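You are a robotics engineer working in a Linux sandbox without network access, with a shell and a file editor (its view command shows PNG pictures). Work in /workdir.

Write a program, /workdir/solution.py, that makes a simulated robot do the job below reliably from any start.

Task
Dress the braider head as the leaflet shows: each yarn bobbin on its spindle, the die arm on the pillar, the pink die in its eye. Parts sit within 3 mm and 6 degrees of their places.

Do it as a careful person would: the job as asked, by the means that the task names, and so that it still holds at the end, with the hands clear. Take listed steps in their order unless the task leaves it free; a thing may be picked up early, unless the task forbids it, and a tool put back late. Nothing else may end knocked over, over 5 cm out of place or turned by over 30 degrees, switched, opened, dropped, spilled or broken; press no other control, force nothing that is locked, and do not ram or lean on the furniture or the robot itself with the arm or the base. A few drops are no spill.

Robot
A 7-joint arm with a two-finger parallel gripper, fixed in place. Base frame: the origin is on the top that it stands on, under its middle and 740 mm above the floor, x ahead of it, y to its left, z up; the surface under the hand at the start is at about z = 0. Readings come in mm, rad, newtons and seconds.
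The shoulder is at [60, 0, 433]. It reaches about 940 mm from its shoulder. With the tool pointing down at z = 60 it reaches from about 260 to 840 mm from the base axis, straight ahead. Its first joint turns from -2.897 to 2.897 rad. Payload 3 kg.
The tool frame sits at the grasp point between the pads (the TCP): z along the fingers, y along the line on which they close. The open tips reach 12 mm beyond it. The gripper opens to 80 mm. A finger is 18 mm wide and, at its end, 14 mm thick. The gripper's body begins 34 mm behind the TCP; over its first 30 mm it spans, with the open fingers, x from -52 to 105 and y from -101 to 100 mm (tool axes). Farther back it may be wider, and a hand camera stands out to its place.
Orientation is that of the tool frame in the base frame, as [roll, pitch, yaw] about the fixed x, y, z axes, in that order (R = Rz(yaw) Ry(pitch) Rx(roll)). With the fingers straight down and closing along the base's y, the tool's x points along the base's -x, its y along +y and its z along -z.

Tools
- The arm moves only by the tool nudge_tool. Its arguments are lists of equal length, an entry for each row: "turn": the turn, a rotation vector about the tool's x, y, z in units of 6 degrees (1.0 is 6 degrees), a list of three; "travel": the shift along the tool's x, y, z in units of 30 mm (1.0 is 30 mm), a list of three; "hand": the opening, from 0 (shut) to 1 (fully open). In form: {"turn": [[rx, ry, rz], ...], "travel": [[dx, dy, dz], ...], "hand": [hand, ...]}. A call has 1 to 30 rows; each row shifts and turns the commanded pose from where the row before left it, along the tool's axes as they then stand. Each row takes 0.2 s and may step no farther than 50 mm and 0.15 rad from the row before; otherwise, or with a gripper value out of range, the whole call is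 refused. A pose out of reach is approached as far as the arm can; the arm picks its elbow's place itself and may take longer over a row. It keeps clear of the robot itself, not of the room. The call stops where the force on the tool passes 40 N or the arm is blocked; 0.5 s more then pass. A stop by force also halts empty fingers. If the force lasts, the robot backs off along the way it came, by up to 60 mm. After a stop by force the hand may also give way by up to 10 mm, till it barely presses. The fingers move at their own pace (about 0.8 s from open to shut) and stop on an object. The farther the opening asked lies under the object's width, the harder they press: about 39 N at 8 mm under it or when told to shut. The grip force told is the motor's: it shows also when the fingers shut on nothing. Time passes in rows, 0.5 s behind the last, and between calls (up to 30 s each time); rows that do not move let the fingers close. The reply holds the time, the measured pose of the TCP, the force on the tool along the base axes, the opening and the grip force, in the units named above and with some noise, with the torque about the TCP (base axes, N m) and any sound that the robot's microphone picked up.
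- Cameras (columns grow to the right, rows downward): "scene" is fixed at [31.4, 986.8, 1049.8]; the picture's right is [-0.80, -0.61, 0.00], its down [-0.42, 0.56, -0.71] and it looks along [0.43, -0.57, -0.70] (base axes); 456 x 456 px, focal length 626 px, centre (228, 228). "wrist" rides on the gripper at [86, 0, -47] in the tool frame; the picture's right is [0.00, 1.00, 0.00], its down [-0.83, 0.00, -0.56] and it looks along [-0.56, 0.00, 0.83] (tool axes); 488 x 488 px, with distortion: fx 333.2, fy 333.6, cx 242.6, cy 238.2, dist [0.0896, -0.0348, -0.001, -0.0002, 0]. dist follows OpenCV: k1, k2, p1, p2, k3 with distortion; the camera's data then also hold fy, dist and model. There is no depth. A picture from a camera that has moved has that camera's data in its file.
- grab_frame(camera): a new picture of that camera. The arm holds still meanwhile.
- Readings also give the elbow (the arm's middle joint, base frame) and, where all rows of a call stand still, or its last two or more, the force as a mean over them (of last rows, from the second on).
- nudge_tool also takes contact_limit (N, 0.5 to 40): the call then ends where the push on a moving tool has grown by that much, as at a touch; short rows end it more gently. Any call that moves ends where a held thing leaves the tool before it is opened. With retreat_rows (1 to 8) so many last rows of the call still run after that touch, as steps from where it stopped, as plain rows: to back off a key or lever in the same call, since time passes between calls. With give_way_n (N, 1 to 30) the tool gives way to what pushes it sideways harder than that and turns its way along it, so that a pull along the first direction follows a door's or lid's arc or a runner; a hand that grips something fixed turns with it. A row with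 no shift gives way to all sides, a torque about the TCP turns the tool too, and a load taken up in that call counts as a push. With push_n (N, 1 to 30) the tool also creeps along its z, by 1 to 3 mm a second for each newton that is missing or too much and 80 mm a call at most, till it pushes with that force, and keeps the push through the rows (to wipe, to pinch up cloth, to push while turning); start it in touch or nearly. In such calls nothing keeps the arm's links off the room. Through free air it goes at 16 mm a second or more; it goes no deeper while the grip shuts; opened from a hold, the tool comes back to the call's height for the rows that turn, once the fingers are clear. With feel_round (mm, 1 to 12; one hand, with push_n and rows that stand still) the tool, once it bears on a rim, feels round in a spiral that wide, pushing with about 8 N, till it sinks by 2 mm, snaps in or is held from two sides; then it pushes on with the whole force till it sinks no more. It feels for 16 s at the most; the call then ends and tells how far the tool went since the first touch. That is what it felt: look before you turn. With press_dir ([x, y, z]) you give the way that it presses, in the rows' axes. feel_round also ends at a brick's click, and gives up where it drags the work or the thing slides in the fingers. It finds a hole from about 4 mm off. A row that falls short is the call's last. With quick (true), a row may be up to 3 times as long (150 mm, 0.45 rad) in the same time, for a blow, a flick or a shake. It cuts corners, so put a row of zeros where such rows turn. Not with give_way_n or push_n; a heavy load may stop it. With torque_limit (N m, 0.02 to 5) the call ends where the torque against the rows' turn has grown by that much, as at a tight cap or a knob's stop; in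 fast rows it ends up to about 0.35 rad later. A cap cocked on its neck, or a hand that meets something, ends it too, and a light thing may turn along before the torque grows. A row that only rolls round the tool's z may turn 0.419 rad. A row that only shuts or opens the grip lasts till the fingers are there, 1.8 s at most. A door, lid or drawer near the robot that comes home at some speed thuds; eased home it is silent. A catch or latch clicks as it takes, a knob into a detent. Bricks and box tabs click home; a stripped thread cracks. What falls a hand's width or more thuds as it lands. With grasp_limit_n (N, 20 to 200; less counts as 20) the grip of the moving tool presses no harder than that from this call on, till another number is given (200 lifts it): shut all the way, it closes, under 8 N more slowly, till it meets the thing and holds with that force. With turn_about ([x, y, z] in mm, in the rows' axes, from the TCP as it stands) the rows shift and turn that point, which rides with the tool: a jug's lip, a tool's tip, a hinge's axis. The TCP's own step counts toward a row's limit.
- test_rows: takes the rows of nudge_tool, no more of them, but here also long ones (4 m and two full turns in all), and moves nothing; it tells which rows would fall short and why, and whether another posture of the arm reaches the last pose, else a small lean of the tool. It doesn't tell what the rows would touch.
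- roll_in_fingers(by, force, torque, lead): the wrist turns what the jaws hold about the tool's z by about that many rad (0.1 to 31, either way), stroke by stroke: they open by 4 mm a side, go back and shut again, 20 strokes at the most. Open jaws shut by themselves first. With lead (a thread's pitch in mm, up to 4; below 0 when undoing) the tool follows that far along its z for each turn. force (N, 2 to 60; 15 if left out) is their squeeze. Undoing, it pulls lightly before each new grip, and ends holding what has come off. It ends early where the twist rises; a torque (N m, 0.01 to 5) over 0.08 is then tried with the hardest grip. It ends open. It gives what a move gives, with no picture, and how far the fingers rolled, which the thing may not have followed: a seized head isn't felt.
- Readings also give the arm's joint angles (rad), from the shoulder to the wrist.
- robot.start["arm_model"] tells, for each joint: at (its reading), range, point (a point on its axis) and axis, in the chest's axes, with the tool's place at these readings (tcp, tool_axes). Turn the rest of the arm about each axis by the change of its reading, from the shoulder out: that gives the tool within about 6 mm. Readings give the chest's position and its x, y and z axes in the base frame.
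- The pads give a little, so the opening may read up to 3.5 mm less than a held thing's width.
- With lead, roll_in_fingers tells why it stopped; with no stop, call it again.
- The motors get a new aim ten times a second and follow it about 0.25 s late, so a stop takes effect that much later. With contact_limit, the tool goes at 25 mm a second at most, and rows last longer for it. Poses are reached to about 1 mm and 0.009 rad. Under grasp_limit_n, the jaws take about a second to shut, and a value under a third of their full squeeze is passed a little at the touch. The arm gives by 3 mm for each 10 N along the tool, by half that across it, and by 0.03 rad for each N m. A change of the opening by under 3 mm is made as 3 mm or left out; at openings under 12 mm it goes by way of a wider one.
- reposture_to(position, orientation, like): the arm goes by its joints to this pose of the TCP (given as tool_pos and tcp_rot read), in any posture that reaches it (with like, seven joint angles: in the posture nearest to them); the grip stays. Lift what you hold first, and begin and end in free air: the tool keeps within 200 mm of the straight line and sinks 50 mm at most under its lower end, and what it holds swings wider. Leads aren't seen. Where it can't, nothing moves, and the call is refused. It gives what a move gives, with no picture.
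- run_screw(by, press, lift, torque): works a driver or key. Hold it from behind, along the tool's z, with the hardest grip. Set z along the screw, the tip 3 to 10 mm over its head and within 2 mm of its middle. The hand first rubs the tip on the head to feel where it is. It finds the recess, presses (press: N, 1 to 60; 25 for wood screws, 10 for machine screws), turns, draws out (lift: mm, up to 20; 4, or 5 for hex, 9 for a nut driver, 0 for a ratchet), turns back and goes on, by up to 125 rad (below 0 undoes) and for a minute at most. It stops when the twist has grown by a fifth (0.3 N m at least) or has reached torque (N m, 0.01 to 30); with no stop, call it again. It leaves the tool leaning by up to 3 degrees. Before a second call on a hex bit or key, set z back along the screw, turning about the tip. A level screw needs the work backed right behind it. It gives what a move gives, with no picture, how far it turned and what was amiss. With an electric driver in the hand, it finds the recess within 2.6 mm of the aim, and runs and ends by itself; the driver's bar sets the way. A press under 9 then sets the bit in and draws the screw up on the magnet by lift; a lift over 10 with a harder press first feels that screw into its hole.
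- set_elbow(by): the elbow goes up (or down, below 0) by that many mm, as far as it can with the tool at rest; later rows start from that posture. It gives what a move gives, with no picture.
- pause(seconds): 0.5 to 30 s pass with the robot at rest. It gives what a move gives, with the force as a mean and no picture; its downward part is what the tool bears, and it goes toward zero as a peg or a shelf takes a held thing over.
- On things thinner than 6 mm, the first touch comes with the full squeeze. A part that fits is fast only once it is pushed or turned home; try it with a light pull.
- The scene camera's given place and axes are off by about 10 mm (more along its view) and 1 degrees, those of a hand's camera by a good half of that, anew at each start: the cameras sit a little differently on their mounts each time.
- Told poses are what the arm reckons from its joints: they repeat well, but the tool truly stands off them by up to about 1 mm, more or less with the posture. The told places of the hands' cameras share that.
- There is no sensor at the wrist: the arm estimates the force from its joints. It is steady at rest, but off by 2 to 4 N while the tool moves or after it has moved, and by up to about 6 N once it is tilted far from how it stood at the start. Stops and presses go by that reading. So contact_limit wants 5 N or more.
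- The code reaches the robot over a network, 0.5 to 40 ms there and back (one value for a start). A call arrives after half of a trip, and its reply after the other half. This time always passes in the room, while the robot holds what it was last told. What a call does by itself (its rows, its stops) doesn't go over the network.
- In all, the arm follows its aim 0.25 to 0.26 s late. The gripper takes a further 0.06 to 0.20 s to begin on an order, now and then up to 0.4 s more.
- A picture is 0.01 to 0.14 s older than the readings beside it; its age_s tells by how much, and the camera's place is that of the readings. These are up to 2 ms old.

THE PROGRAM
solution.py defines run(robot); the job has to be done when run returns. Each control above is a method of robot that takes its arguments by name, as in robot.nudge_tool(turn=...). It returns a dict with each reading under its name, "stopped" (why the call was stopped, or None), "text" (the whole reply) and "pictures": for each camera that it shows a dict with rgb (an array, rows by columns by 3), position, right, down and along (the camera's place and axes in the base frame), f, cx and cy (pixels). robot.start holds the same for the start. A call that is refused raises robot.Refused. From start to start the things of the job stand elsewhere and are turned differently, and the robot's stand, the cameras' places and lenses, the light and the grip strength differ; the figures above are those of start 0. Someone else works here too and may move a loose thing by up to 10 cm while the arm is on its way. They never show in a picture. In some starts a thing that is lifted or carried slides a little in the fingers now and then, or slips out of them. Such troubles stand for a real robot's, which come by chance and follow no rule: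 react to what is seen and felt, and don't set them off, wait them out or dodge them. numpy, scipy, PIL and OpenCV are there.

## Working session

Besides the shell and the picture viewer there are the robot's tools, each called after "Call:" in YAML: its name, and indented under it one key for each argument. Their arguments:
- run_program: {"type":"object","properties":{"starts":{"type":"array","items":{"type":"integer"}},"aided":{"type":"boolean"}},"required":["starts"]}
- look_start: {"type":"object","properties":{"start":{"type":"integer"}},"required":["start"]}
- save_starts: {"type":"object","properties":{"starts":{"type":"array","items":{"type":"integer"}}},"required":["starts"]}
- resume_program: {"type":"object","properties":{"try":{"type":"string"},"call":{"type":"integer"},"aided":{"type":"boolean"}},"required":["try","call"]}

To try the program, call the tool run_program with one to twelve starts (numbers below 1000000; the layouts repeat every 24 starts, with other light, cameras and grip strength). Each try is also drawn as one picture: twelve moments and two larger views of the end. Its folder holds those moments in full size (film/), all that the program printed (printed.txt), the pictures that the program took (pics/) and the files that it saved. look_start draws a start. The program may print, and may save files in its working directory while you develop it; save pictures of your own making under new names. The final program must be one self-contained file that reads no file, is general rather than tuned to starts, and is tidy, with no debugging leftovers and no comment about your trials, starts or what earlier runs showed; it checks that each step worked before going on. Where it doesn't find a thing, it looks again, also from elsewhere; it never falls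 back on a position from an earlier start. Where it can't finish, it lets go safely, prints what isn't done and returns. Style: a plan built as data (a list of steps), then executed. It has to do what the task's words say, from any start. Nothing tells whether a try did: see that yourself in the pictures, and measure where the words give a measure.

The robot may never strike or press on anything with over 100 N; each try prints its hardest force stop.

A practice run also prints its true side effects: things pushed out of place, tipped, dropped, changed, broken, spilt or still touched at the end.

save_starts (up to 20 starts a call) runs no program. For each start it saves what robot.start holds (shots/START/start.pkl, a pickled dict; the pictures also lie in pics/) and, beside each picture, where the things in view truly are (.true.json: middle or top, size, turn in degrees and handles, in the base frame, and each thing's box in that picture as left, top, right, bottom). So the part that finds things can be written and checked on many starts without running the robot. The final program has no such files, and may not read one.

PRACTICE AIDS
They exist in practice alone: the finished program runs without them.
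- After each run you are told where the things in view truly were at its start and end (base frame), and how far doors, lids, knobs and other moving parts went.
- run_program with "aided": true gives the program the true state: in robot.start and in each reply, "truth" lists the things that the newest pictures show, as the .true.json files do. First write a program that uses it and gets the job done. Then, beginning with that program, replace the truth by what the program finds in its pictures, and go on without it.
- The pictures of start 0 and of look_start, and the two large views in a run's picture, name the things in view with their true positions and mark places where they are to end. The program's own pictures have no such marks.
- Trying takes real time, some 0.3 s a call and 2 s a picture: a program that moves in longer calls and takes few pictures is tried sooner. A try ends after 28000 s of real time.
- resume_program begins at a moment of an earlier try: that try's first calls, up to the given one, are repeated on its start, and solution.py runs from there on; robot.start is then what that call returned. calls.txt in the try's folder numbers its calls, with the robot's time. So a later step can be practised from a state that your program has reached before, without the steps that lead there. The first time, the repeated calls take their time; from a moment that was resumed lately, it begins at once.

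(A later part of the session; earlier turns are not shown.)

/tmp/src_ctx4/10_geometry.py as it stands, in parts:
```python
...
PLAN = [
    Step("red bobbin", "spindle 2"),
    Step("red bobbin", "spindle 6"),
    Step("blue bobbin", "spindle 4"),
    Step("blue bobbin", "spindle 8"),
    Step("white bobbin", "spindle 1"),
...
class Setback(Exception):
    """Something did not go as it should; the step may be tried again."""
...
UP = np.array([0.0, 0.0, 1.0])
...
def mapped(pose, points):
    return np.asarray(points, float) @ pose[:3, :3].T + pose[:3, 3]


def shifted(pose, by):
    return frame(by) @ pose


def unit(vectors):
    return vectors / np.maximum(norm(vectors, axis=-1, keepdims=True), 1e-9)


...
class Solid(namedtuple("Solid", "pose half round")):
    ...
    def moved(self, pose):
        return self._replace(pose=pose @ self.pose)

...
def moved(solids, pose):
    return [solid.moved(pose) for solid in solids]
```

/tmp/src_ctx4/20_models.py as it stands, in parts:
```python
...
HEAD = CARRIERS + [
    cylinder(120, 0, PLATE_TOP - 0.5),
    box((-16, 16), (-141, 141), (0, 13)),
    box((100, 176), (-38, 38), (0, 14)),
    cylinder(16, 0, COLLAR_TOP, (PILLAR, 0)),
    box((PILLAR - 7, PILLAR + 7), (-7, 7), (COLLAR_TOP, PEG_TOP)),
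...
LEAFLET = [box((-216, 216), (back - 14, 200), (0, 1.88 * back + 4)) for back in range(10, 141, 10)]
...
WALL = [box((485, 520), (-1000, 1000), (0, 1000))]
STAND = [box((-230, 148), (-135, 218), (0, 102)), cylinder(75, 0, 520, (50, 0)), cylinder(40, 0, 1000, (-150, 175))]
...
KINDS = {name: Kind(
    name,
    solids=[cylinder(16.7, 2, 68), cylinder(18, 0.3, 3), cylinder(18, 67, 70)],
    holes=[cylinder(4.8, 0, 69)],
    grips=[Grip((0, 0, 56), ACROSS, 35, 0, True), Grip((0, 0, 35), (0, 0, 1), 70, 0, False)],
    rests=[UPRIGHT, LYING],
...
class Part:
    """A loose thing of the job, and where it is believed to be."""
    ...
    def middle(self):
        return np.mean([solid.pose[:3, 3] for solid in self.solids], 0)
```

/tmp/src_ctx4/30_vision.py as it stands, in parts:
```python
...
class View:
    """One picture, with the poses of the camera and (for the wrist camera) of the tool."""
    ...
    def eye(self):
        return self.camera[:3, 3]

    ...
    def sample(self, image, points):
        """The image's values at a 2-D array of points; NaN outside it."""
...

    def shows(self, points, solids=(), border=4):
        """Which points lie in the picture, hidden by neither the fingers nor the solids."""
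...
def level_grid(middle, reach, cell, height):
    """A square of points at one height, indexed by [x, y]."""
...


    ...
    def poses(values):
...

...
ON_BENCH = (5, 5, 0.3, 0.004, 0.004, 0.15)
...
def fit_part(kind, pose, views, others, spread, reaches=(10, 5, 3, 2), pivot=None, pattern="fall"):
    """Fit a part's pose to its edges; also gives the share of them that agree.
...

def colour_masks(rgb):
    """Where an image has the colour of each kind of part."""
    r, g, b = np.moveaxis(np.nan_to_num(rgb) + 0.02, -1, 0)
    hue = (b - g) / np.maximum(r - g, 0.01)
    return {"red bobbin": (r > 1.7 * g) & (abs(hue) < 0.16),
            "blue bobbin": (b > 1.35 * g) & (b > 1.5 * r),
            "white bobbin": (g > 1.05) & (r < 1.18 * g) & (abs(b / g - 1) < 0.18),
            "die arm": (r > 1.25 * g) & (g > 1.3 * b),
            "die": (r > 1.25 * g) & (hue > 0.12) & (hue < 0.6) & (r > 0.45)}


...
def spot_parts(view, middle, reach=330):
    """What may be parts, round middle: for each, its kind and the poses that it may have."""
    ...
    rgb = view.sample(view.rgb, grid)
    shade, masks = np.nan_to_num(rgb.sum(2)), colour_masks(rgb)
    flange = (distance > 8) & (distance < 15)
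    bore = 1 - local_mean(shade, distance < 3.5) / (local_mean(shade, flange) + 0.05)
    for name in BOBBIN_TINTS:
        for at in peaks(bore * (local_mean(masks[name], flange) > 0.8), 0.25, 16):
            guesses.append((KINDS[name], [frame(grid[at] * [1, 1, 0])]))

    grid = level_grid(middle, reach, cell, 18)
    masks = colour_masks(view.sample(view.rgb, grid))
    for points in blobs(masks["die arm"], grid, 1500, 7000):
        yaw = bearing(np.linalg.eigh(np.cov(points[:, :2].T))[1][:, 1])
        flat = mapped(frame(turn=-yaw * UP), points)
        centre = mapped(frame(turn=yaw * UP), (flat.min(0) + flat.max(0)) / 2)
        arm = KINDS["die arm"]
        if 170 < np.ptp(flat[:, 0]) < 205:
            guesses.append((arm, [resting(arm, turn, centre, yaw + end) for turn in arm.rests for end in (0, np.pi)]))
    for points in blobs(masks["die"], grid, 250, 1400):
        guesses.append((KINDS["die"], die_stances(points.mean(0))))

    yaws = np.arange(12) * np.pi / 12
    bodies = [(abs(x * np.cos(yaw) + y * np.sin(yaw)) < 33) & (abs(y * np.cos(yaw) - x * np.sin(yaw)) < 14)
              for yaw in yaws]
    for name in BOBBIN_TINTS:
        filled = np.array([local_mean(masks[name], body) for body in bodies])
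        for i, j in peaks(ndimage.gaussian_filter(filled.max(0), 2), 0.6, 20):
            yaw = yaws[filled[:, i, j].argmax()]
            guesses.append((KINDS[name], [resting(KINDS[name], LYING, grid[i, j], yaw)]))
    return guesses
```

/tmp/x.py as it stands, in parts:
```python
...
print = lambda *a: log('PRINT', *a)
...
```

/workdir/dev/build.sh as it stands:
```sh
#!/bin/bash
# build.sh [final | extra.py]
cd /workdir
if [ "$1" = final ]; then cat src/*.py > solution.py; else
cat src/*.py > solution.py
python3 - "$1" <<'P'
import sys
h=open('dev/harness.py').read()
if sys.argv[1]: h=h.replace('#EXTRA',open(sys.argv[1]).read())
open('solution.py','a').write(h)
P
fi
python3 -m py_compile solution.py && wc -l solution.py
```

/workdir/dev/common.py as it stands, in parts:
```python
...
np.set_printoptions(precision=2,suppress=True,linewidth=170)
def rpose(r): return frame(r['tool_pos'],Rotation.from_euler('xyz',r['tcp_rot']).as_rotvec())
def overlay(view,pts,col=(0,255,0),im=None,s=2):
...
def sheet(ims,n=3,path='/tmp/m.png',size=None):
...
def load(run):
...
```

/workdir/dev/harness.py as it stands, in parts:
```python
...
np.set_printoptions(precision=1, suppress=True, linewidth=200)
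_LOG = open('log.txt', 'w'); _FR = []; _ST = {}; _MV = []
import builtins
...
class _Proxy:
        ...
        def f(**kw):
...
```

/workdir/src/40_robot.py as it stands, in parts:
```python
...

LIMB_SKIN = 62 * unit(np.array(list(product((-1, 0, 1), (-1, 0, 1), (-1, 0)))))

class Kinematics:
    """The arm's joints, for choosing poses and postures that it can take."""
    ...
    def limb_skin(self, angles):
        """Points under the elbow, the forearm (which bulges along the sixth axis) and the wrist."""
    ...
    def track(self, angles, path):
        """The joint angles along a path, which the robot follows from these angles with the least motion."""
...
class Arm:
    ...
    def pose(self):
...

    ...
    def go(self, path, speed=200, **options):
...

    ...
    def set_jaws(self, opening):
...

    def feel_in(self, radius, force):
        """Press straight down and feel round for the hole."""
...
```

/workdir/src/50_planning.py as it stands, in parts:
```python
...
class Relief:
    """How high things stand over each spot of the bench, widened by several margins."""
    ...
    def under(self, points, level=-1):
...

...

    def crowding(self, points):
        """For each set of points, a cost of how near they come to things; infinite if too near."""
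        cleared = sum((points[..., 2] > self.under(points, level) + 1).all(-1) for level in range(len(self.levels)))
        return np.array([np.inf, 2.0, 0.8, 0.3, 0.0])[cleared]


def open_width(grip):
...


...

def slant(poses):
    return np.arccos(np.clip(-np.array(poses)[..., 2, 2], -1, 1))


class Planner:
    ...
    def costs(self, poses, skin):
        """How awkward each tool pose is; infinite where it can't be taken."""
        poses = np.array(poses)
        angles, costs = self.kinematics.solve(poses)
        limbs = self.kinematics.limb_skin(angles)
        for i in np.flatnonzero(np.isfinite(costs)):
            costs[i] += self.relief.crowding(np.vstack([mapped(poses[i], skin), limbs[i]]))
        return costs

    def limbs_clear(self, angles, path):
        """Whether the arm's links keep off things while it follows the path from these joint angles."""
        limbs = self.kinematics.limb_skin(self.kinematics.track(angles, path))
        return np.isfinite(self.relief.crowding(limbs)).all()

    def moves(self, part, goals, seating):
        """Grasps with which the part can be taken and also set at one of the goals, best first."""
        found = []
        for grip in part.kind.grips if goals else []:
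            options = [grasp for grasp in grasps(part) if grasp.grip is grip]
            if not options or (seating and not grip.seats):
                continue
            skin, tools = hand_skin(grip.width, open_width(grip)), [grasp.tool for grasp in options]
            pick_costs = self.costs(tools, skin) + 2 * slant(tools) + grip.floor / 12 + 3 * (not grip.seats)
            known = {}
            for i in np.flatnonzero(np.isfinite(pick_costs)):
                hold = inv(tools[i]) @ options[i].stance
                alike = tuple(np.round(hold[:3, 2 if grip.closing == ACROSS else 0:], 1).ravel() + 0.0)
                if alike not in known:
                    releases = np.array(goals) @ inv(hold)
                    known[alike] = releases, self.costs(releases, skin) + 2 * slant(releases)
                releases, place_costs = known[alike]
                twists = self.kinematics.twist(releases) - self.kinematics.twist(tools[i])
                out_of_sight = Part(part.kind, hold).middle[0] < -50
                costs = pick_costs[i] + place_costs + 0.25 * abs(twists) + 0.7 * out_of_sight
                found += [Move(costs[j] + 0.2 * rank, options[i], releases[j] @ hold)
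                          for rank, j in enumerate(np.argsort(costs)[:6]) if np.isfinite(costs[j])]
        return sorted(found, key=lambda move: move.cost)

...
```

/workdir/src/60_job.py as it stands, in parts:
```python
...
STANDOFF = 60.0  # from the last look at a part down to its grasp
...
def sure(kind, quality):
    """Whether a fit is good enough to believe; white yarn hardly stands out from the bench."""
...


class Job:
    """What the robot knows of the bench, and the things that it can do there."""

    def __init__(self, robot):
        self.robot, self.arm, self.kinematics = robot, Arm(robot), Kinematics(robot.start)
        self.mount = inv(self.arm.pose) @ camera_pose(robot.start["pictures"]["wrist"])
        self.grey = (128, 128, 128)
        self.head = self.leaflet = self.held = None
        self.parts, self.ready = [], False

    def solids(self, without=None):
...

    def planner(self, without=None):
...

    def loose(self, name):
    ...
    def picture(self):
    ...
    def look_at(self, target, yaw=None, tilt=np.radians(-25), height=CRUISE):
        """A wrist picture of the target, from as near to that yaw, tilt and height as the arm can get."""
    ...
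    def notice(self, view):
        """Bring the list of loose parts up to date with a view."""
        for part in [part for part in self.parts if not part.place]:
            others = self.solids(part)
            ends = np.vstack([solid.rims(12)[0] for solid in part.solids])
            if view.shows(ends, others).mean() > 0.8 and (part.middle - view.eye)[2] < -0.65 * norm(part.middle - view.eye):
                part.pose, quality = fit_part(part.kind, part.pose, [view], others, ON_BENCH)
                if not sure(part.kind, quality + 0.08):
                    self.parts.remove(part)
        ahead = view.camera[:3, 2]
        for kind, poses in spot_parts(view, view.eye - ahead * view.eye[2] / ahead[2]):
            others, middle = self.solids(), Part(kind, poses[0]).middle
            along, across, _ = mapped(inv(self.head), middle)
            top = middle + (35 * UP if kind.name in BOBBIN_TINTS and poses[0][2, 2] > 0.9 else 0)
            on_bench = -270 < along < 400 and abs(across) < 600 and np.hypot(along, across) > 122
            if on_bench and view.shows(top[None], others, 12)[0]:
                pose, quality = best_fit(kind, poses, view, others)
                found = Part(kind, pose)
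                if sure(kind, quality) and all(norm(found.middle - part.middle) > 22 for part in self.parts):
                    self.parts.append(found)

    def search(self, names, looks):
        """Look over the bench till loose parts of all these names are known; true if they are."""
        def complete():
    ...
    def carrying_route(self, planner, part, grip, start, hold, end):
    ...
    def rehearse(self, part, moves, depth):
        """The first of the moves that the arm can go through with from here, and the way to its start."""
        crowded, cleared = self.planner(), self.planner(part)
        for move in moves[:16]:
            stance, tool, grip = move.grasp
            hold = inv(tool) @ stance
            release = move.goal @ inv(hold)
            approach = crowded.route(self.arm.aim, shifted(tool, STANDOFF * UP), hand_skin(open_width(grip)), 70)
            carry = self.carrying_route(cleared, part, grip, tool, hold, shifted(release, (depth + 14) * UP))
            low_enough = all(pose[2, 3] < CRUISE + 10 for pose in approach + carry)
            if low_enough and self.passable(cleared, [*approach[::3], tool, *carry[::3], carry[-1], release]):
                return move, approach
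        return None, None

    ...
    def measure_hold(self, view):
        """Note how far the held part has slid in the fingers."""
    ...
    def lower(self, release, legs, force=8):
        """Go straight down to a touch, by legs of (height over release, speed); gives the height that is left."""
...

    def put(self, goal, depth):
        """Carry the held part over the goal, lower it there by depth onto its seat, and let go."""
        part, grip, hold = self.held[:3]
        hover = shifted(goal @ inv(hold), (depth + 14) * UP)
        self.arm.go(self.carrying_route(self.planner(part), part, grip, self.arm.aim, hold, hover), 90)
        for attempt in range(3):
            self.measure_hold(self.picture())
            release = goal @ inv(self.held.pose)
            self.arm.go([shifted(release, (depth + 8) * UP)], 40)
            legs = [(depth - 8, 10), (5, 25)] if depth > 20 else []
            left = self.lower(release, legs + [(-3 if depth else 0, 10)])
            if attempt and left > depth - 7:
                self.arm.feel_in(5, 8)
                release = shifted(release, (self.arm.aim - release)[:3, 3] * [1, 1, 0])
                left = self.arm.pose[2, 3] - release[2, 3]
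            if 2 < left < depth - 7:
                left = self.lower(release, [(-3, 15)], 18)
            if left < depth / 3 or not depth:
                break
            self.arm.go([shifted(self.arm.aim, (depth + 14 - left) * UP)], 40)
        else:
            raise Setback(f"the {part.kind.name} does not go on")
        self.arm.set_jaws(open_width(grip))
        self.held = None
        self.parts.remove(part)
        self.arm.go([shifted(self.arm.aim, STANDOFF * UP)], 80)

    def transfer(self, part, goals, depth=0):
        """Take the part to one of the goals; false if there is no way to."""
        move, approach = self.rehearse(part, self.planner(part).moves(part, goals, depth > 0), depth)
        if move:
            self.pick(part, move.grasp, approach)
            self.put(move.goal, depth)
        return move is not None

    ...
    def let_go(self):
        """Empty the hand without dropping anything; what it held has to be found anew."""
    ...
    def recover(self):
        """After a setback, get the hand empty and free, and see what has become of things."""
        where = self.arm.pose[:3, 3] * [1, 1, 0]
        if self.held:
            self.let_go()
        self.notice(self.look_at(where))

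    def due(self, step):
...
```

```bash
cd /workdir; cat > /tmp/l.py <<'P'
exec(open('dev/common.py').read())
for d in sorted(glob.glob('runs/019*')+glob.glob('runs/020*')+glob.glob('runs/018*')):
    try: model,MV=pickle.load(open(d+'/moves.pkl','rb'))
    except Exception as e: print(d,'none'); continue
    F=pickle.load(open(d+'/frames.pkl','rb')); f=F[-1]; head,leaf=f['head'],f['leaflet']; del F
    K=Kinematics({'arm_model':model,'chest position':[-0.1,0,433.3],'chest axes':np.eye(3)})
    R=Relief(STAND+moved(HEAD,head)+moved(LEAFLET,leaf)+moved(WALL,head))
    q=np.array([m[2]['joint angles'] for m in MV]); sk=K.limb_skin(q)
    gap=(sk[...,2]-R.under(sk,0)).min(1)
    bl=np.array(['blocked' in (m[2]['stopped'] or '') for m in MV])
    print(d,len(q),'notclear',(gap<1).sum(),'of which blocked',((gap<1)&bl).sum(),'blocked gaps',gap[bl].round(), 'free-negative',gap[(gap<1)&~bl].round()[:20])
P
python3 /tmp/l.py; python3 -c "
import pickle;s=pickle.load(open('/workdir/shots/0/start.pkl','rb'));print(s['chest position'])"
```

```text
runs/018_start26 none
runs/018_start30 none
runs/018_start32 none
runs/018_start35 none
runs/019_start24 258 notclear 0 of which blocked 0 blocked gaps [] free-negative []
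runs/019_start30 262 notclear 0 of which blocked 0 blocked gaps [] free-negative []
runs/019_start31 255 notclear 0 of which blocked 0 blocked gaps [] free-negative []
runs/019_start34 286 notclear 0 of which blocked 0 blocked gaps [] free-negative []
runs/020_start24 570 notclear 7 of which blocked 2 blocked gaps [1. 1.] free-negative [   1.    1. -440. -441. -440.]
runs/020_start30 804 notclear 6 of which blocked 2 blocked gaps [69. 31.  0. 34. 31. -4. 36.] free-negative [-481. -480. -481. -481.]
runs/020_start31 1585 notclear 47 of which blocked 0 blocked gaps [] free-negative [  -5.   -5.   -5. -452. -452. -393. -394. -453. -453. -394. -394. -453. -452. -393. -394. -452. -452. -394. -393. -452.]
runs/020_start35 301 notclear 0 of which blocked 0 blocked gaps [] free-negative []
[-0.1, 0.0, 433.3]
```

```bash
cd /workdir; cat > /tmp/l.py <<'P'
exec(open('dev/common.py').read())
for d in sorted(glob.glob('runs/020*'))[:3]:
    model,MV=pickle.load(open(d+'/moves.pkl','rb'))
    F=pickle.load(open(d+'/frames.pkl','rb')); f=F[-1]; head,leaf=f['head'],f['leaflet']; del F
    K=Kinematics({'arm_model':model,'chest position':[-0.1,0,433.3],'chest axes':np.eye(3)})
    R=Relief(STAND+moved(HEAD,head)+moved(LEAFLET,leaf)+moved(WALL,head))
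    q=np.array([m[2]['joint angles'] for m in MV]); sk=K.limb_skin(q)
    g=(sk[...,2]-R.under(sk,0)); gap=g.min(1); n=0
    for i in range(len(q)):
        if gap[i]<1 or 'blocked' in (MV[i][2]['stopped'] or ''):
            n+=1
            if n>14: break
            k=g[i].argmin(); print(d[-2:],i,MV[i][0][:5],q[i],'tool',np.array(MV[i][2]['tool_pos']),f'slant {np.degrees(slant(rpose(MV[i][2]))):.0f}','pt',k//18,sk[i,k].round(),gap[i].round(),(MV[i][2]['stopped'] or '')[18:50])
P
python3 /tmp/l.py
```

```text
24 342 nudge [ 1.38  1.02 -0.05  2.29 -1.23  1.76  0.15] tool [329.1 195.4 109.5] slant 106 pt 13 [102. 211. 103.] 1.0  the arm was blocked (hand on so
24 343 nudge [ 1.38  1.02 -0.05  2.29 -1.23  1.76  0.15] tool [329.1 195.4 109.4] slant 106 pt 13 [102. 211. 103.] 1.0 the arm was blocked (hand on som
24 344 nudge [ 1.38  1.02 -0.05  2.29 -1.23  1.76  0.15] tool [329.1 195.4 109.4] slant 106 pt 13 [102. 211. 103.] 1.0 
24 345 nudge [ 1.38  1.02 -0.05  2.29 -1.23  1.76  0.15] tool [329.1 195.4 109.4] slant 106 pt 13 [102. 211. 103.] 1.0 
24 413 repos [ 1.75 -0.69  0.    2.93  0.07  1.1  -2.86] tool [  5.2 252.7 335. ] slant 12 pt 13 [-114.  200.  560.] -440.0 
24 414 nudge [ 1.74 -0.69  0.    2.93  0.07  1.1  -2.86] tool [  5.4 253.  335. ] slant 12 pt 13 [-113.  201.  559.] -441.0 
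24 530 repos [ 1.76 -0.7  -0.01  2.94  0.06  1.1  -2.86] tool [  5.8 252.2 335.4] slant 12 pt 13 [-112.  199.  560.] -440.0 
30 531 repos [ 1.82 -0.56  0.02  2.84 -0.    1.45 -0.02] tool [  8.5 197.3 334.7] slant 34 pt 13 [-113.  183.  519.] -481.0 
30 532 nudge [ 1.82 -0.56  0.02  2.84  0.    1.45 -0.02] tool [  8.6 197.7 334.8] slant 34 pt 13 [-113.  184.  520.] -480.0 
30 624 nudge [ 1.16  1.38 -0.99  1.8   0.02  0.26  0.7 ] tool [739.5  93.9 115.2] slant 55 pt 13 [533. 193. 115.] 69.0  the arm was blocked (forearm on
30 644 nudge [ 0.67  1.33 -0.34  1.11 -0.94  1.23 -0.8 ] tool [758.  150.9  81.4] slant 71 pt 13 [536. 246. 155.] 31.0  the arm was blocked (forearm on
30 646 nudge [ 0.72  1.31 -0.38  1.16 -1.01  1.21 -0.76] tool [763.5 159.3  99.1] slant 75 pt 13 [538. 252. 124.] 0.0 the arm was blocked (forearm on 
30 647 nudge [ 0.72  1.33 -0.38  1.13 -1.01  1.22 -0.76] tool [766.7 161.8  96.7] slant 75 pt 13 [532. 246. 157.] 34.0 the arm was blocked (forearm on 
30 689 repos [ 1.81 -0.56  0.02  2.84  0.    1.45 -0.02] tool [  8.2 197.4 334.8] slant 34 pt 13 [-114.  183.  519.] -481.0 
30 690 nudge [ 1.81 -0.56  0.02  2.84  0.    1.45 -0.02] tool [  8.3 197.8 334.9] slant 34 pt 13 [-113.  184.  519.] -481.0 
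30 717 nudge [ 0.78  1.27 -0.38  1.26 -0.98  1.14 -0.74] tool [735.8 185.8  80.8] slant 71 pt 13 [509. 266. 123.] 31.0  the arm was blocked (forearm on
30 719 nudge [ 0.81  1.25 -0.41  1.31 -1.02  1.12 -0.71] tool [736.  187.7  89.4] slant 73 pt 13 [495. 298. 119.] -4.0 the arm was blocked (forearm on 
30 720 nudge [ 0.8   1.28 -0.41  1.26 -1.02  1.13 -0.71] tool [742.7 191.   87.7] slant 73 pt 13 [545. 238. 159.] 36.0 the arm was blocked (forearm on 
31 344 nudge [ 0.79  1.25 -0.16  1.26 -1.02  0.82 -0.9 ] tool [675.2 369.4  17.7] slant 48 pt 13 [446. 345. 119.] -5.0 
31 345 nudge [ 0.79  1.25 -0.16  1.26 -1.02  0.82 -0.9 ] tool [675.2 369.6  17.7] slant 48 pt 13 [446. 345. 119.] -5.0 
31 346 nudge [ 0.79  1.25 -0.16  1.26 -1.02  0.82 -0.9 ] tool [675.2 369.6  17.7] slant 48 pt 13 [446. 345. 119.] -5.0 
31 418 repos [ 1.84 -0.35  0.06  2.67  0.09  1.41  0.08] tool [-38.7 246.4 334.9] slant 34 pt 12 [-118.  198.  548.] -452.0 
31 419 nudge [ 1.84 -0.35  0.06  2.67  0.09  1.41  0.08] tool [-38.5 246.7 334.8] slant 34 pt 12 [-118.  199.  548.] -452.0 
31 430 repos [ 1.89 -0.13  0.08  2.44  0.01  1.41 -0.01] tool [-70.6 311.3 335. ] slant 34 pt 11 [-134.  214.  607.] -393.0 
31 431 nudge [ 1.89 -0.12  0.08  2.44  0.01  1.42 -0.01] tool [-70.6 311.3 335. ] slant 34 pt 11 [-134.  215.  606.] -394.0 
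31 574 repos [ 1.84 -0.35  0.06  2.67  0.09  1.41  0.08] tool [-38.8 246.5 334.6] slant 34 pt 12 [-118.  199.  547.] -453.0 
31 575 nudge [ 1.84 -0.35  0.06  2.67  0.09  1.41  0.08] tool [-38.7 246.8 334.6] slant 34 pt 12 [-118.  199.  547.] -453.0 
31 586 repos [ 1.9  -0.13  0.06  2.45  0.01  1.41 -0.01] tool [-70.2 311.3 334.9] slant 34 pt 11 [-133.  213.  606.] -394.0 
31 587 nudge [ 1.9  -0.12  0.07  2.44  0.    1.42 -0.01] tool [-70.2 311.4 334.8] slant 34 pt 11 [-134.  215.  606.] -394.0 
31 676 repos [ 1.84 -0.35  0.06  2.67  0.08  1.41  0.08] tool [-38.2 246.6 334.8] slant 34 pt 12 [-118.  199.  547.] -453.0 
31 677 nudge [ 1.84 -0.35  0.06  2.67  0.09  1.41  0.08] tool [-38.  247.1 334.8] slant 34 pt 12 [-117.  200.  548.] -452.0 
31 688 repos [ 1.91 -0.13  0.06  2.44  0.    1.41 -0.01] tool [-70.1 311.6 335.4] slant 34 pt 11 [-133.  214.  607.] -393.0 
```

```bash
cd /workdir; python3 - <<'P'
import re
def sub(p,a,b):
    s=open(p).read(); assert s.count(a)==1,(p,a,s.count(a)); open(p,'w').write(s.replace(a,b))
sub('src/40_robot.py','LIMB_SKIN = 62 * unit(np.array(list(product((-1, 0, 1), (-1, 0, 1), (-1, 0)))))','LIMB_SKIN = unit(np.array(list(product((-1, 0, 1), (-1, 0, 1), (-1, 0))))) * (45, 45, 62)')
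P='src/50_planning.py'
sub(P,'''    def crowding(self, points):
        """For each set of points, a cost of how near they come to things; infinite if too near."""
        cleared = sum((points[..., 2] > self.under(points, level) + 1).all(-1) for level in range(len(self.levels)))
        return''','''    def clears(self, points, level=-1):
        """For each set of points, whether all of them lie over things."""
        return (points[..., 2] > self.under(points, level) + 1).all(-1)

    def crowding(self, points):
        """A cost of how near the points come to things; infinite if too near."""
        cleared = sum(self.clears(points, level) for level in range(len(self.levels)))
        return''')
sub(P,'''        limbs = self.kinematics.limb_skin(angles)
        for i in np.flatnonzero(np.isfinite(costs)):
            costs[i] += self.relief.crowding(np.vstack([mapped(poses[i], skin), limbs[i]]))
''','''        costs[~self.relief.clears(self.kinematics.limb_skin(angles))] = np.inf
        for i in np.flatnonzero(np.isfinite(costs)):
            costs[i] += self.relief.crowding(mapped(poses[i], skin))
''')
sub(P,'''        limbs = self.kinematics.limb_skin(self.kinematics.track(angles, path))
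        return np.isfinite(self.relief.crowding(limbs)).all()''','''        return self.relief.clears(self.kinematics.limb_skin(self.kinematics.track(angles, path))).all()''')
sub(P,'''def slant(poses):
    return np.arccos(np.clip(-np.array(poses)[..., 2, 2], -1, 1))
''','''def slant_costs(poses):
    """The cost of fingers that do not point straight down; nearly level, they would bring the wrist too low."""
    slant = np.arccos(np.clip(-np.array(poses)[..., 2, 2], -1, 1))
    return np.where(slant < 1.2, slant + 1.3 * slant ** 2, np.inf)
''')
sub(P,'2 * slant(tools)','slant_costs(tools)')
sub(P,'2 * slant(releases)','slant_costs(releases)')
J='src/60_job.py'
sub(J,'2 * slant(releases)','slant_costs(releases)')
s=open(J).read()
a=s.index('    def put(self, goal, depth):'); b=s.index('    def transfer(')
s=s[:a]+'''    def line_up(self, goal, height):
        """Hold the part that high over the goal, as it now sits in the fingers; gives the pose for letting go."""
        self.measure_hold(self.picture())
        release = goal @ inv(self.held.pose)
        self.arm.go([shifted(release, height * UP)], 40)
        return release

    def slide_on(self, goal, depth):
        """Lower the held part by depth onto its seat: slowly where it enters and where it lands."""
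        legs = [(depth - 8, 10), (5, 25), (-3, 10)] if depth > 20 else [(-3, 10)]
        for attempt in range(3):
            release = self.line_up(goal, depth + 8)
            left = self.lower(release, legs)
            if attempt and left > depth - 7:
                self.arm.feel_in(5, 8)
                release = shifted(release, (self.arm.aim - release)[:3, 3] * [1, 1, 0])
                left = self.arm.pose[2, 3] - release[2, 3]
            if 2 < left < depth - 7:
                left = self.lower(release, [(-3, 15)], 18)
            if left < depth / 3:
                return
            self.arm.go([shifted(self.arm.aim, (hover_height(depth) - left) * UP)], 40)
        raise Setback(f"the {self.held.part.kind.name} does not go on")

    def put(self, goal, depth):
        """Carry the held part over the goal, lower it onto its seat (or, with no depth, the bench) and let go."""
        part, grip, hold = self.held[:3]
        hover = shifted(goal @ inv(hold), hover_height(depth) * UP)
        self.arm.go(self.carrying_route(self.planner(part), part, grip, self.arm.aim, hold, hover), 90)
        if depth:
            self.slide_on(goal, depth)
        elif self.lower(self.line_up(goal, hover_height(0)), [(8, 25), (0, 10)]) > 15:
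            raise Setback(f"something lies where the {part.kind.name} was to be set down")
        self.arm.set_jaws(open_width(grip))
        self.held = None
        self.parts.remove(part)
        self.arm.go([shifted(self.arm.aim, STANDOFF * UP)], 80)

'''+s[b:]
open(J,'w').write(s)
sub(J,'''            carry = self.carrying_route(cleared, part, grip, tool, hold, shifted(release, (depth + 14) * UP))''','''            carry = self.carrying_route(cleared, part, grip, tool, hold, shifted(release, hover_height(depth) * UP))''')
sub(J,'''class Job:
''','''def hover_height(depth):
    """How high over its goal a part is brought; a spot on the bench may be less free than it seemed."""
    return depth + 14 if depth else 75


class Job:
''')
sub(J,'''        where = self.arm.pose[:3, 3] * [1, 1, 0]
        if self.held:
            self.let_go()
        self.notice(self.look_at(where))
''','''        spots = [self.arm.pose[:3, 3]]
        if self.held:
            self.let_go()
            if norm(self.arm.pose[:3, 3] - spots[0]) > 50:
                spots.insert(0, self.arm.pose[:3, 3])
        for spot in spots:
            self.notice(self.look_at(spot * [1, 1, 0]))
''')
sub('dev/harness.py',"_LOG = open(","def slant(poses): return np.arccos(np.clip(-np.array(poses)[..., 2, 2], -1, 1))\n_LOG = open(")
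sub('dev/common.py',"def rpose(","def slant(poses): return np.arccos(np.clip(-np.array(poses)[..., 2, 2], -1, 1))\ndef rpose(")
P
sed -i 's/R.under(sk,0)/R.under(sk)/' /tmp/l.py; python3 /tmp/l.py | cut -c1-200 | grep -v repos | head -30
cat > /tmp/w.py <<'P'
exec(open('dev/common.py').read())
F=pickle.load(open('/tmp/w31.pkl','rb'))
print(len(F))
ims=[]
for f in F[:2]:
    v=View(f['pic'],f['tool']@f['mount'],f['tool'],f['opening'],f['grey'])
    ims.append(v.raw.astype(np.uint8))
    grid=level_grid((90,260),150,0.62,18); rgb=v.sample(v.raw,grid)
    ims.append(np.nan_to_num(rgb).astype(np.uint8)[:488,:488] if rgb.shape[0]>=488 else cv2.resize(np.nan_to_num(rgb).astype(np.uint8),(488,488)))
sheet(ims,2)
P
python3 /tmp/w.py
```

```text
24 342 nudge [ 1.38  1.02 -0.05  2.29 -1.23  1.76  0.15] tool [329.1 195.4 109.5] slant 106 pt 13 [102. 223. 103.] 1.0  the arm was blocked (hand on so
24 343 nudge [ 1.38  1.02 -0.05  2.29 -1.23  1.76  0.15] tool [329.1 195.4 109.4] slant 106 pt 13 [102. 223. 103.] 1.0 the arm was blocked (hand on som
24 344 nudge [ 1.38  1.02 -0.05  2.29 -1.23  1.76  0.15] tool [329.1 195.4 109.4] slant 106 pt 13 [102. 223. 103.] 1.0 
24 345 nudge [ 1.38  1.02 -0.05  2.29 -1.23  1.76  0.15] tool [329.1 195.4 109.4] slant 106 pt 13 [102. 223. 103.] 1.0 
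24 414 nudge [ 1.74 -0.69  0.    2.93  0.07  1.1  -2.86] tool [  5.4 253.  335. ] slant 12 pt 13 [-96. 201. 559.] -441.0 
24 531 nudge [ 1.76 -0.7  -0.01  2.94  0.06  1.1  -2.86] tool [  5.9 252.5 335.2] slant 12 pt 13 [-95. 199. 560.] -440.0 
30 532 nudge [ 1.82 -0.56  0.02  2.84  0.    1.45 -0.02] tool [  8.6 197.7 334.8] slant 34 pt 13 [-103.  194.  520.] -480.0 
30 624 nudge [ 1.16  1.38 -0.99  1.8   0.02  0.26  0.7 ] tool [739.5  93.9 115.2] slant 55 pt 13 [533. 193. 115.] -9.0  the arm was blocked (forearm on
30 625 nudge [ 1.16  1.38 -0.99  1.8   0.02  0.25  0.71] tool [740.1  94.9 115.8] slant 56 pt 13 [533. 193. 115.] -9.0 
30 626 nudge [ 1.16  1.38 -0.99  1.8   0.02  0.25  0.71] tool [740.1  94.9 115.8] slant 56 pt 13 [533. 193. 115.] -9.0 
30 644 nudge [ 0.67  1.33 -0.34  1.11 -0.94  1.23 -0.8 ] tool [758.  150.9  81.4] slant 71 pt 13 [554. 264. 119.] -4.0  the arm was blocked (forearm on
30 646 nudge [ 0.72  1.31 -0.38  1.16 -1.01  1.21 -0.76] tool [763.5 159.3  99.1] slant 75 pt 13 [547. 261. 124.] 0.0 the arm was blocked (forearm on 
30 647 nudge [ 0.72  1.33 -0.38  1.13 -1.01  1.22 -0.76] tool [766.7 161.8  96.7] slant 75 pt 13 [550. 264. 121.] -2.0 the arm was blocked (forearm on 
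30 648 nudge [ 0.72  1.33 -0.38  1.13 -1.01  1.21 -0.76] tool [766.4 161.9  96.9] slant 75 pt 13 [550. 263. 122.] -2.0 
30 649 nudge [ 0.72  1.33 -0.38  1.13 -1.01  1.21 -0.76] tool [766.4 161.9  96.9] slant 75 pt 13 [550. 263. 122.] -2.0 
30 690 nudge [ 1.81 -0.56  0.02  2.84  0.    1.45 -0.02] tool [  8.3 197.8 334.9] slant 34 pt 13 [-103.  193.  519.] -481.0 
30 717 nudge [ 0.78  1.27 -0.38  1.26 -0.98  1.14 -0.74] tool [735.8 185.8  80.8] slant 71 pt 13 [513. 302. 115.] -8.0  the arm was blocked (forearm on
30 719 nudge [ 0.81  1.25 -0.41  1.31 -1.02  1.12 -0.71] tool [736.  187.7  89.4] slant 73 pt 13 [507. 298. 119.] -4.0 the arm was blocked (forearm on 
31 344 nudge [ 0.79  1.25 -0.16  1.26 -1.02  0.82 -0.9 ] tool [675.2 369.4  17.7] slant 48 pt 13 [456. 355. 119.] -5.0 
31 345 nudge [ 0.79  1.25 -0.16  1.26 -1.02  0.82 -0.9 ] tool [675.2 369.6  17.7] slant 48 pt 13 [456. 355. 119.] -5.0 
31 346 nudge [ 0.79  1.25 -0.16  1.26 -1.02  0.82 -0.9 ] tool [675.2 369.6  17.7] slant 48 pt 13 [456. 355. 119.] -5.0 
31 419 nudge [ 1.84 -0.35  0.06  2.67  0.09  1.41  0.08] tool [-38.5 246.7 334.8] slant 34 pt 12 [-108.  209.  548.] -452.0 
31 431 nudge [ 1.89 -0.12  0.08  2.44  0.01  1.42 -0.01] tool [-70.6 311.3 335. ] slant 34 pt 11 [-122.  227.  606.] -394.0 
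31 575 nudge [ 1.84 -0.35  0.06  2.67  0.09  1.41  0.08] tool [-38.7 246.8 334.6] slant 34 pt 12 [-108.  209.  547.] -453.0 
31 587 nudge [ 1.9  -0.12  0.07  2.44  0.    1.42 -0.01] tool [-70.2 311.4 334.8] slant 34 pt 11 [-122.  227.  606.] -394.0 
31 677 nudge [ 1.84 -0.35  0.06  2.67  0.09  1.41  0.08] tool [-38.  247.1 334.8] slant 34 pt 12 [-107.  210.  548.] -452.0 
20
```

View /tmp/m.png

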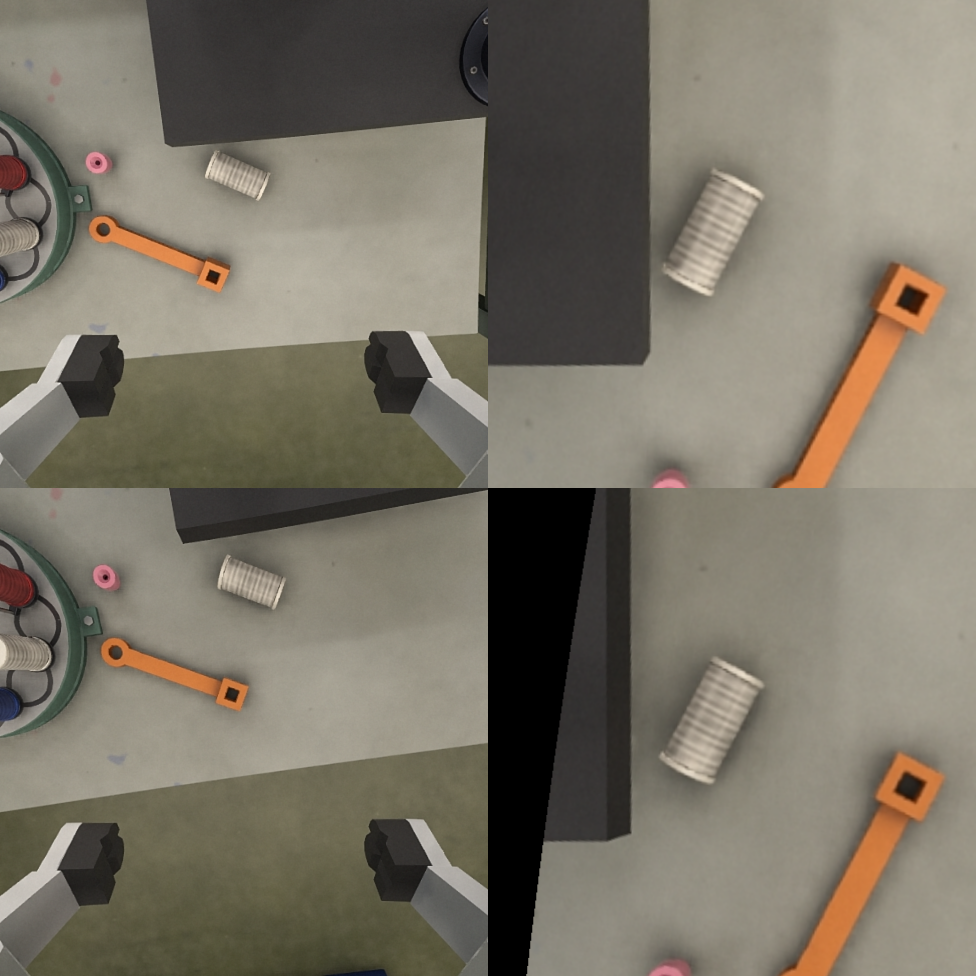

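```bash
cd /workdir; cat > /tmp/w.py <<'P'
exec(open('dev/common.py').read())
old=colour_masks
def new(rgb):
    m=old(rgb)
    r, g, b = np.moveaxis(np.nan_to_num(rgb) + 0.02, -1, 0)
    shade=cv2.GaussianBlur(g,(0,0),1.5)
    ground=cv2.morphologyEx(shade,cv2.MORPH_OPEN,np.ones((33,33)))
    m['white bobbin']=(shade>TH*ground)&(g>0.6)&(r < 1.18 * g) & (abs(b / g - 1) < 0.18)
    return m
def stats(F):
    out={}
    for f in F:
        if not f.get('truth') or f['tool'][2,3]<220 or f['head'] is None or f['grey'][0]==128: continue
        v=View(f['pic'],f['tool']@f['mount'],f['tool'],f['opening'],f['grey'])
        T=[t for t in f['truth'] if t['name']=='yarn bobbin' and 'centre' in t and t['centre'][2]<40]
        T=[t for t in T if v.shows(np.array([t['centre']])+[0,0,35*(t['tilt']<10)],moved(HEAD,f['head'])+STAND,25)[0]]
        def white(t):
            c=v.sample(v.rgb,np.array(t['centre'])[None,None]+np.array([[[0,0,10.]]]))[0,0]; return c.max()<1.3*c.min()
        T=[t for t in T if white(t)]
        if not T: continue
        ahead=v.camera[:3,2]
        for name,fn in (('old',old),('new',new)):
            globals()['colour_masks']=fn
            G=[(p[0][2,2]>.9,Part(k,p[0]).middle) for k,p in spot_parts(v,v.eye-ahead*v.eye[2]/ahead[2]) if k.name=='white bobbin']
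            o=out.setdefault(name,np.zeros(6,int)); o[4]+=len(G); o[5]+=1
            for t in T:
                up=t['tilt']<10
                o[0 if up else 2]+=any(u==up and norm(m-t['centre'])<12 for u,m in G); o[1 if up else 3]+=1
    return out
TH=float(sys.argv[1])
print('w31',stats(pickle.load(open('/tmp/w31.pkl','rb'))))
for d in ['019_start24','019_start30','019_start31','019_start34','020_start24','020_start30','011_start2','011_start5','011_start9']:
    F=pickle.load(open(f'runs/{d}/frames.pkl','rb')); print(d,stats(F[::2])); del F
P
time python3 /tmp/w.py 1.12
```

```text
w31 {}
019_start24 {'old': array([ 8,  8,  0,  0, 44,  4]), 'new': array([ 8,  8,  0,  0, 52,  4])}
019_start30 {'old': array([ 8,  8,  0,  0, 44,  6]), 'new': array([ 8,  8,  0,  0, 87,  6])}
019_start31 {'old': array([ 8,  9,  0,  0, 62,  6]), 'new': array([ 8,  9,  0,  0, 84,  6])}
019_start34 {'old': array([ 7,  7,  0,  0, 43,  6]), 'new': array([ 7,  7,  0,  0, 90,  6])}
020_start24 {'old': array([ 24,  24,   3,  11, 163,  18]), 'new': array([ 24,  24,  11,  11, 219,  18])}
020_start30 {'old': array([ 28,  28,   7,  36, 227,  34]), 'new': array([ 28,  28,  30,  36, 422,  34])}
011_start2 {'old': array([ 8,  9,  0,  0, 42,  5]), 'new': array([ 8,  9,  0,  0, 62,  5])}
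011_start5 {'old': array([ 9,  9,  0,  0, 51,  5]), 'new': array([ 9,  9,  0,  0, 69,  5])}
011_start9 {'old': array([ 6,  6,  0,  0, 36,  4]), 'new': array([ 6,  6,  0,  0, 60,  4])}
real	0m53.760s
user	0m52.791s
sys	0m1.579s
```

```bash
cd /workdir; cat > /tmp/w2.py <<'P'
exec(open('/tmp/w.py').read().split('def stats')[0])
TH=1.12
class J(Job):
    def __init__(s): pass
def stats(F,d):
    out={}
    for i,f in F:
        if not f.get('truth') or f['tool'][2,3]<220 or f['leaflet'] is None or f['held']: continue
        v=View(f['pic'],f['tool']@f['mount'],f['tool'],f['opening'],f['grey'])
        T=[t for t in f['truth'] if t['name']=='yarn bobbin' and 'centre' in t and t['centre'][2]<40]
        for name,fn in (('old',old),('new',new)):
            globals()['colour_masks']=fn
            j=J(); j.head,j.leaflet=f['head'],f['leaflet']; j.parts=[]
            for n,p,pl in f['parts']:
                if pl: q=Part(KINDS[n],p); q.place=pl; j.parts.append(q)
            j.notice(v); o=out.setdefault(name,np.zeros(4,int)); o[3]+=1
            for p in j.loose('white bobbin'):
                up=p.pose[2,2]>.9
                ok=any((t['tilt']<10)==up and norm(p.middle-t['centre'])<6 for t in T)
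                o[(0 if up else 1) if ok else 2]+=1
                if not ok: print('  FP',d,i,name,'up' if up else 'lying',p.middle.round(),mapped(inv(j.head),p.middle).round(),f'{fit_part(p.kind,p.pose,[v],j.solids(p),ON_BENCH)[1]:.2f}',min([norm(p.middle-t['centre']) for t in T]+[999]).round() if T else '')
    return out
for d in sys.argv[1:]:
    F=pickle.load(open(f'runs/{d}/frames.pkl','rb')); print(d,stats(list(enumerate(F))[::1 if len(F)<100 else 2],d),flush=True); del F
P
time python3 /tmp/w2.py 019_start24 019_start30 019_start31 019_start34 020_start24 020_start30 011_start2 011_start5 011_start9 011_start0 011_start4 011_start6 011_start7 011_start8 011_start10 011_start11 020_start35
```

```text
019_start24 {'old': array([19,  0,  0, 19]), 'new': array([19,  0,  0, 19])}
  FP 019_start30 41 new up [739. -19.  35.] [229. 281.  36.] 0.40 194.0
  FP 019_start30 56 old up [801. 256.  35.] [-46. 342.  36.] 0.58 6.0
  FP 019_start30 56 new up [801. 256.  35.] [-46. 342.  36.] 0.58 6.0
  FP 019_start30 56 new lying [585. -27.  18.] [238. 127.  19.] 0.65 362.0
019_start30 {'old': array([26,  0,  1, 24]), 'new': array([26,  0,  3, 24])}
019_start31 {'old': array([23,  0,  0, 21]), 'new': array([23,  0,  0, 21])}
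  FP 019_start34 47 new up [ 439. -567.   35.] [254. 250.  35.] 0.42 174.0
019_start34 {'old': array([18,  0,  0, 24]), 'new': array([18,  0,  1, 24])}
  FP 020_start24 72 new up [703.   4.  35.] [158. 293.  35.] 0.55 162.0
  FP 020_start24 128 old up [651. 192.  35.] [-30. 241.  35.] 1.00 0.0
  FP 020_start24 128 new up [651. 192.  35.] [-30. 241.  35.] 1.00 0.0
020_start24 {'old': array([26,  3,  1, 34]), 'new': array([26, 11,  2, 34])}
  FP 020_start30 110 new up [660.  95.  35.] [116. 202.  36.] 0.47 19.0
  FP 020_start30 112 new up [661.  92.  35.] [118. 203.  36.] 0.53 18.0
  FP 020_start30 118 new up [660.  95.  35.] [116. 202.  36.] 0.46 19.0
  FP 020_start30 120 new up [661.  92.  35.] [119. 203.  36.] 0.51 18.0
  FP 020_start30 126 new up [660.  94.  35.] [116. 202.  36.] 0.45 19.0
  FP 020_start30 128 new up [661.  92.  35.] [119. 203.  36.] 0.53 18.0
  FP 020_start30 134 new up [660.  94.  35.] [116. 202.  36.] 0.48 19.0
  FP 020_start30 158 new up [658.  80.  35.] [131. 199.  36.] 0.52 23.0
  FP 020_start30 162 old up [697. 210.  35.] [  1. 238.  36.] 1.00 1.0
  FP 020_start30 162 new up [697. 210.  35.] [  1. 238.  36.] 1.00 1.0
  FP 020_start30 176 old up [763. 169.  35.] [ 41. 304.  36.] 0.91 3.0
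  FP 020_start30 176 new up [763. 169.  35.] [ 41. 304.  36.] 0.91 3.0
  FP 020_start30 176 new up [730. -26.  35.] [236. 272.  36.] 0.43 133.0
  FP 020_start30 212 old up [637. 330.  35.] [-120.  179.   36.] 1.00 2.0
  FP 020_start30 212 new up [637. 330.  35.] [-120.  179.   36.] 1.00 2.0
020_start30 {'old': array([33,  9,  3, 58]), 'new': array([33, 22, 12, 58])}
011_start2 {'old': array([24,  0,  0, 16]), 'new': array([24,  0,  0, 16])}
  FP 011_start5 62 new lying [ 546. -396.   18.] [  5. 155.  19.] 0.67 
011_start5 {'old': array([18,  0,  0, 14]), 'new': array([18,  0,  1, 14])}
011_start9 {'old': array([18,  0,  0, 16]), 'new': array([18,  0,  0, 16])}
011_start0 {'old': array([14,  0,  0, 20]), 'new': array([14,  0,  0, 20])}
  FP 011_start4 30 new up [833.  -2.  35.] [164. 322.  35.] 0.43 119.0
  FP 011_start4 39 new up [811.  -6.  35.] [168. 300.  35.] 0.42 120.0
011_start4 {'old': array([21,  0,  0, 18]), 'new': array([21,  0,  2, 18])}
  FP 011_start6 51 new lying [796.  -7.  18.] [219. 335.  18.] 0.47 267.0
011_start6 {'old': array([20,  0,  0, 15]), 'new': array([20,  0,  1, 15])}
011_start7 {'old': array([24,  0,  0, 20]), 'new': array([24,  0,  0, 20])}
011_start8 {'old': array([17,  0,  0, 18]), 'new': array([17,  0,  0, 18])}
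011_start10 {'old': array([12,  0,  0, 17]), 'new': array([12,  0,  0, 17])}
011_start11 {'old': array([29,  0,  0, 18]), 'new': array([29,  0,  0, 18])}
  FP 020_start35 61 new up [727.   2.  35.] [159. 217.  35.] 0.48 125.0
  FP 020_start35 73 new up [727.   2.  35.] [159. 217.  35.] 0.45 125.0
020_start35 {'old': array([120,   0,   0,  57]), 'new': array([120,   0,   2,  57])}
real	8m0.712s
user	7m57.270s
sys	0m4.156s
```

```bash
cd /workdir; python3 - <<'P'
def sub(p,a,b):
    s=open(p).read(); assert s.count(a)==1,(p,a,s.count(a)); open(p,'w').write(s.replace(a,b))
V='src/30_vision.py'
sub(V,'''def colour_masks(rgb):
    """Where an image has the colour of each kind of part."""
''','''def colour_masks(rgb, white=1.05):
    """Where an image has the colour of each kind of part; white tells how bright white yarn is at least."""
''')
sub(V,"(g > 1.05) &","(g > white) &")
sub(V,'''    grid = level_grid(middle, reach, cell, 18)
    masks = colour_masks(view.sample(view.rgb, grid))
''','''    grid = level_grid(middle, reach, cell, 18)
    rgb = np.nan_to_num(view.sample(view.rgb, grid))
    masks = colour_masks(rgb)
''')
sub(V,'''    yaws = np.arange(12) * np.pi / 12
    bodies =''','''    # A white bobbin on its side is no brighter than the lit bench, only than the shade round it.
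    rgb = cv2.GaussianBlur(rgb, (0, 0), 1.5)
    ground = cv2.morphologyEx(rgb[..., 1], cv2.MORPH_OPEN, np.ones((33, 33)))
    masks = colour_masks(rgb, np.maximum(1.12 * ground + 0.02, 0.6))
    yaws = np.arange(12) * np.pi / 12
    bodies =''')
J='src/60_job.py'
sub(J,'''                found = Part(kind, pose)
                if sure(kind, quality) and all(norm(found.middle - part.middle) > 22 for part in self.parts):
                    self.parts.append(found)
''','''                found = Part(kind, pose)
                missed = sum(part.kind is kind for part in self.parts) < sum(step.part == kind.name for step in PLAN)
                if quality > 0.75 or (missed and sure(kind, quality)):
                    if all(norm(found.middle - part.middle) > 22 for part in self.parts):
                        self.parts.append(found)
''')
P
cat > /tmp/w3.py <<'P'
exec(open('dev/common.py').read())
class J(Job):
    def __init__(s): pass
for d in sys.argv[1:]:
    F=pickle.load(open(d if d.endswith('pkl') else f'runs/{d}/frames.pkl','rb'))
    for i,f in enumerate(F):
        T=[t for t in f.get('truth') or [] if t['name']=='yarn bobbin' and 'centre' in t and t['centre'][2]<25]
        if d.endswith('pkl'): T=[{'centre':np.array([90,260,18])}]
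        if not T or f['tool'][2,3]<220 or f['leaflet'] is None or f['held']: continue
        v=View(f['pic'],f['tool']@f['mount'],f['tool'],f['opening'],f['grey'])
        T=[t for t in T if v.shows(np.array([t['centre']]),moved(HEAD,f['head'])+STAND,25)[0]]
        if not T: continue
        j=J(); j.head,j.leaflet=f['head'],f['leaflet']; j.parts=[]
        for n,p,pl in f['parts']:
            if pl: q=Part(KINDS[n],p); q.place=pl; j.parts.append(q)
        j.notice(v)
        for t in T:
            P=[p for p in j.parts if not p.place and norm(p.middle-t['centre'])<30]
            print(f"{i}:"+(','.join(f"{p.kind.name[0]}{'U' if p.pose[2,2]>.9 else ''}{fit_part(p.kind,p.pose,[v],j.solids(p),ON_BENCH)[1]:.2f}/{norm(p.middle-t['centre']):.0f}" for p in P) or 'MISS'),end=' ',flush=True)
    print(); del F
P
time python3 /tmp/w3.py /tmp/w31.pkl 020_start24 020_start30 020_start35
```

```text
0:w0.99/14 1:w0.99/14 2:MISS 5:MISS 10:MISS 12:w0.93/15 14:w0.45/28 
22:r0.85/1 28:r0.83/1 32:r0.85/1 33:r0.86/1 37:r0.82/1 38:r0.86/1 56:b0.82/0 57:b0.79/1 73:w0.90/0 74:MISS 85:MISS 85:MISS 86:w0.98/1 86:w0.93/1 92:w0.97/0 98:w0.95/0 98:w0.97/1 99:MISS 99:MISS 106:w0.92/0 122:w0.93/0 123:MISS 124:w0.95/0 135:w0.97/0 138:w0.94/1 142:w0.91/0 143:w0.95/1 
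22:r0.78/2 23:r0.88/2 27:r0.84/3 28:r0.89/3 30:r0.84/3 33:r0.88/3 49:r0.88/2 50:r0.85/2 78:w0.94/2 79:w1.00/2 83:MISS 95:MISS 100:MISS 101:MISS 101:MISS 102:MISS 103:MISS 107:w0.96/2 107:w0.86/2 107:w0.97/1 108:MISS 108:MISS 108:MISS 110:w0.99/2 110:w0.92/2 110:w0.94/2 112:MISS 112:w0.89/2 112:w0.95/2 113:MISS 113:MISS 113:MISS 117:w0.95/3 118:w0.99/2 118:w0.91/2 118:w0.94/2 120:MISS 120:w0.92/2 120:w0.95/2 121:MISS 121:MISS 121:MISS 125:w0.93/3 126:w0.99/2 126:w0.93/2 126:w0.95/2 128:MISS 128:w0.93/2 128:w0.90/2 129:MISS 129:MISS 129:MISS 133:w0.92/3 134:w0.99/2 134:w0.91/2 134:w0.98/2 139:MISS 139:MISS 145:MISS 145:MISS 157:w0.97/2 157:MISS 158:w0.93/2 158:w0.93/2 162:w0.94/2 163:w0.96/2 169:w0.99/1 169:w0.93/2 172:w0.98/2 173:w0.94/1 173:w0.98/2 176:w0.90/2 177:w0.82/4 179:w0.97/2 189:w0.97/2 190:MISS 194:w0.97/3 195:w0.99/3 207:w0.98/2 208:w0.96/2 
23:r0.78/1 24:r0.77/1 28:r0.79/1 29:r0.80/1 34:r0.77/2 38:r0.79/2 39:r0.79/2 50:r0.77/0 51:r0.71/0 52:r0.79/1 53:r0.79/1 55:r0.67/1 56:r0.79/1 57:r0.80/1 59:r0.69/1 60:r0.80/0 61:r0.79/1 63:r0.74/1 64:r0.76/1 65:r0.78/1 67:r0.72/0 68:r0.78/1 69:r0.80/1 71:r0.75/0 72:r0.79/1 73:r0.79/1 75:r0.68/1 76:r0.78/1 77:r0.79/0 79:r0.74/1 80:r0.82/1 81:r0.79/1 83:r0.72/1 84:r0.79/1 85:r0.79/2 87:r0.74/1 88:r0.77/1 89:r0.79/1 
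real	1m5.379s
user	1m3.817s
sys	0m1.408s
```

```bash
cd /workdir; (echo "SEED=3; TILT=(0.9,1.3); HEIGHT=(15,50); ROOM=40; TOSSES={'spindle 2':1,'spindle 6':1,'spindle 4':1,'spindle 8':0,'spindle 1':1,'spindle 3':1,'spindle 5':1,'spindle 7':1}; LAST='spindle 7'"; cat dev/x_loop.py) > /tmp/x.py; dev/build.sh /tmp/x.py
```

```text
1663 solution.py
```

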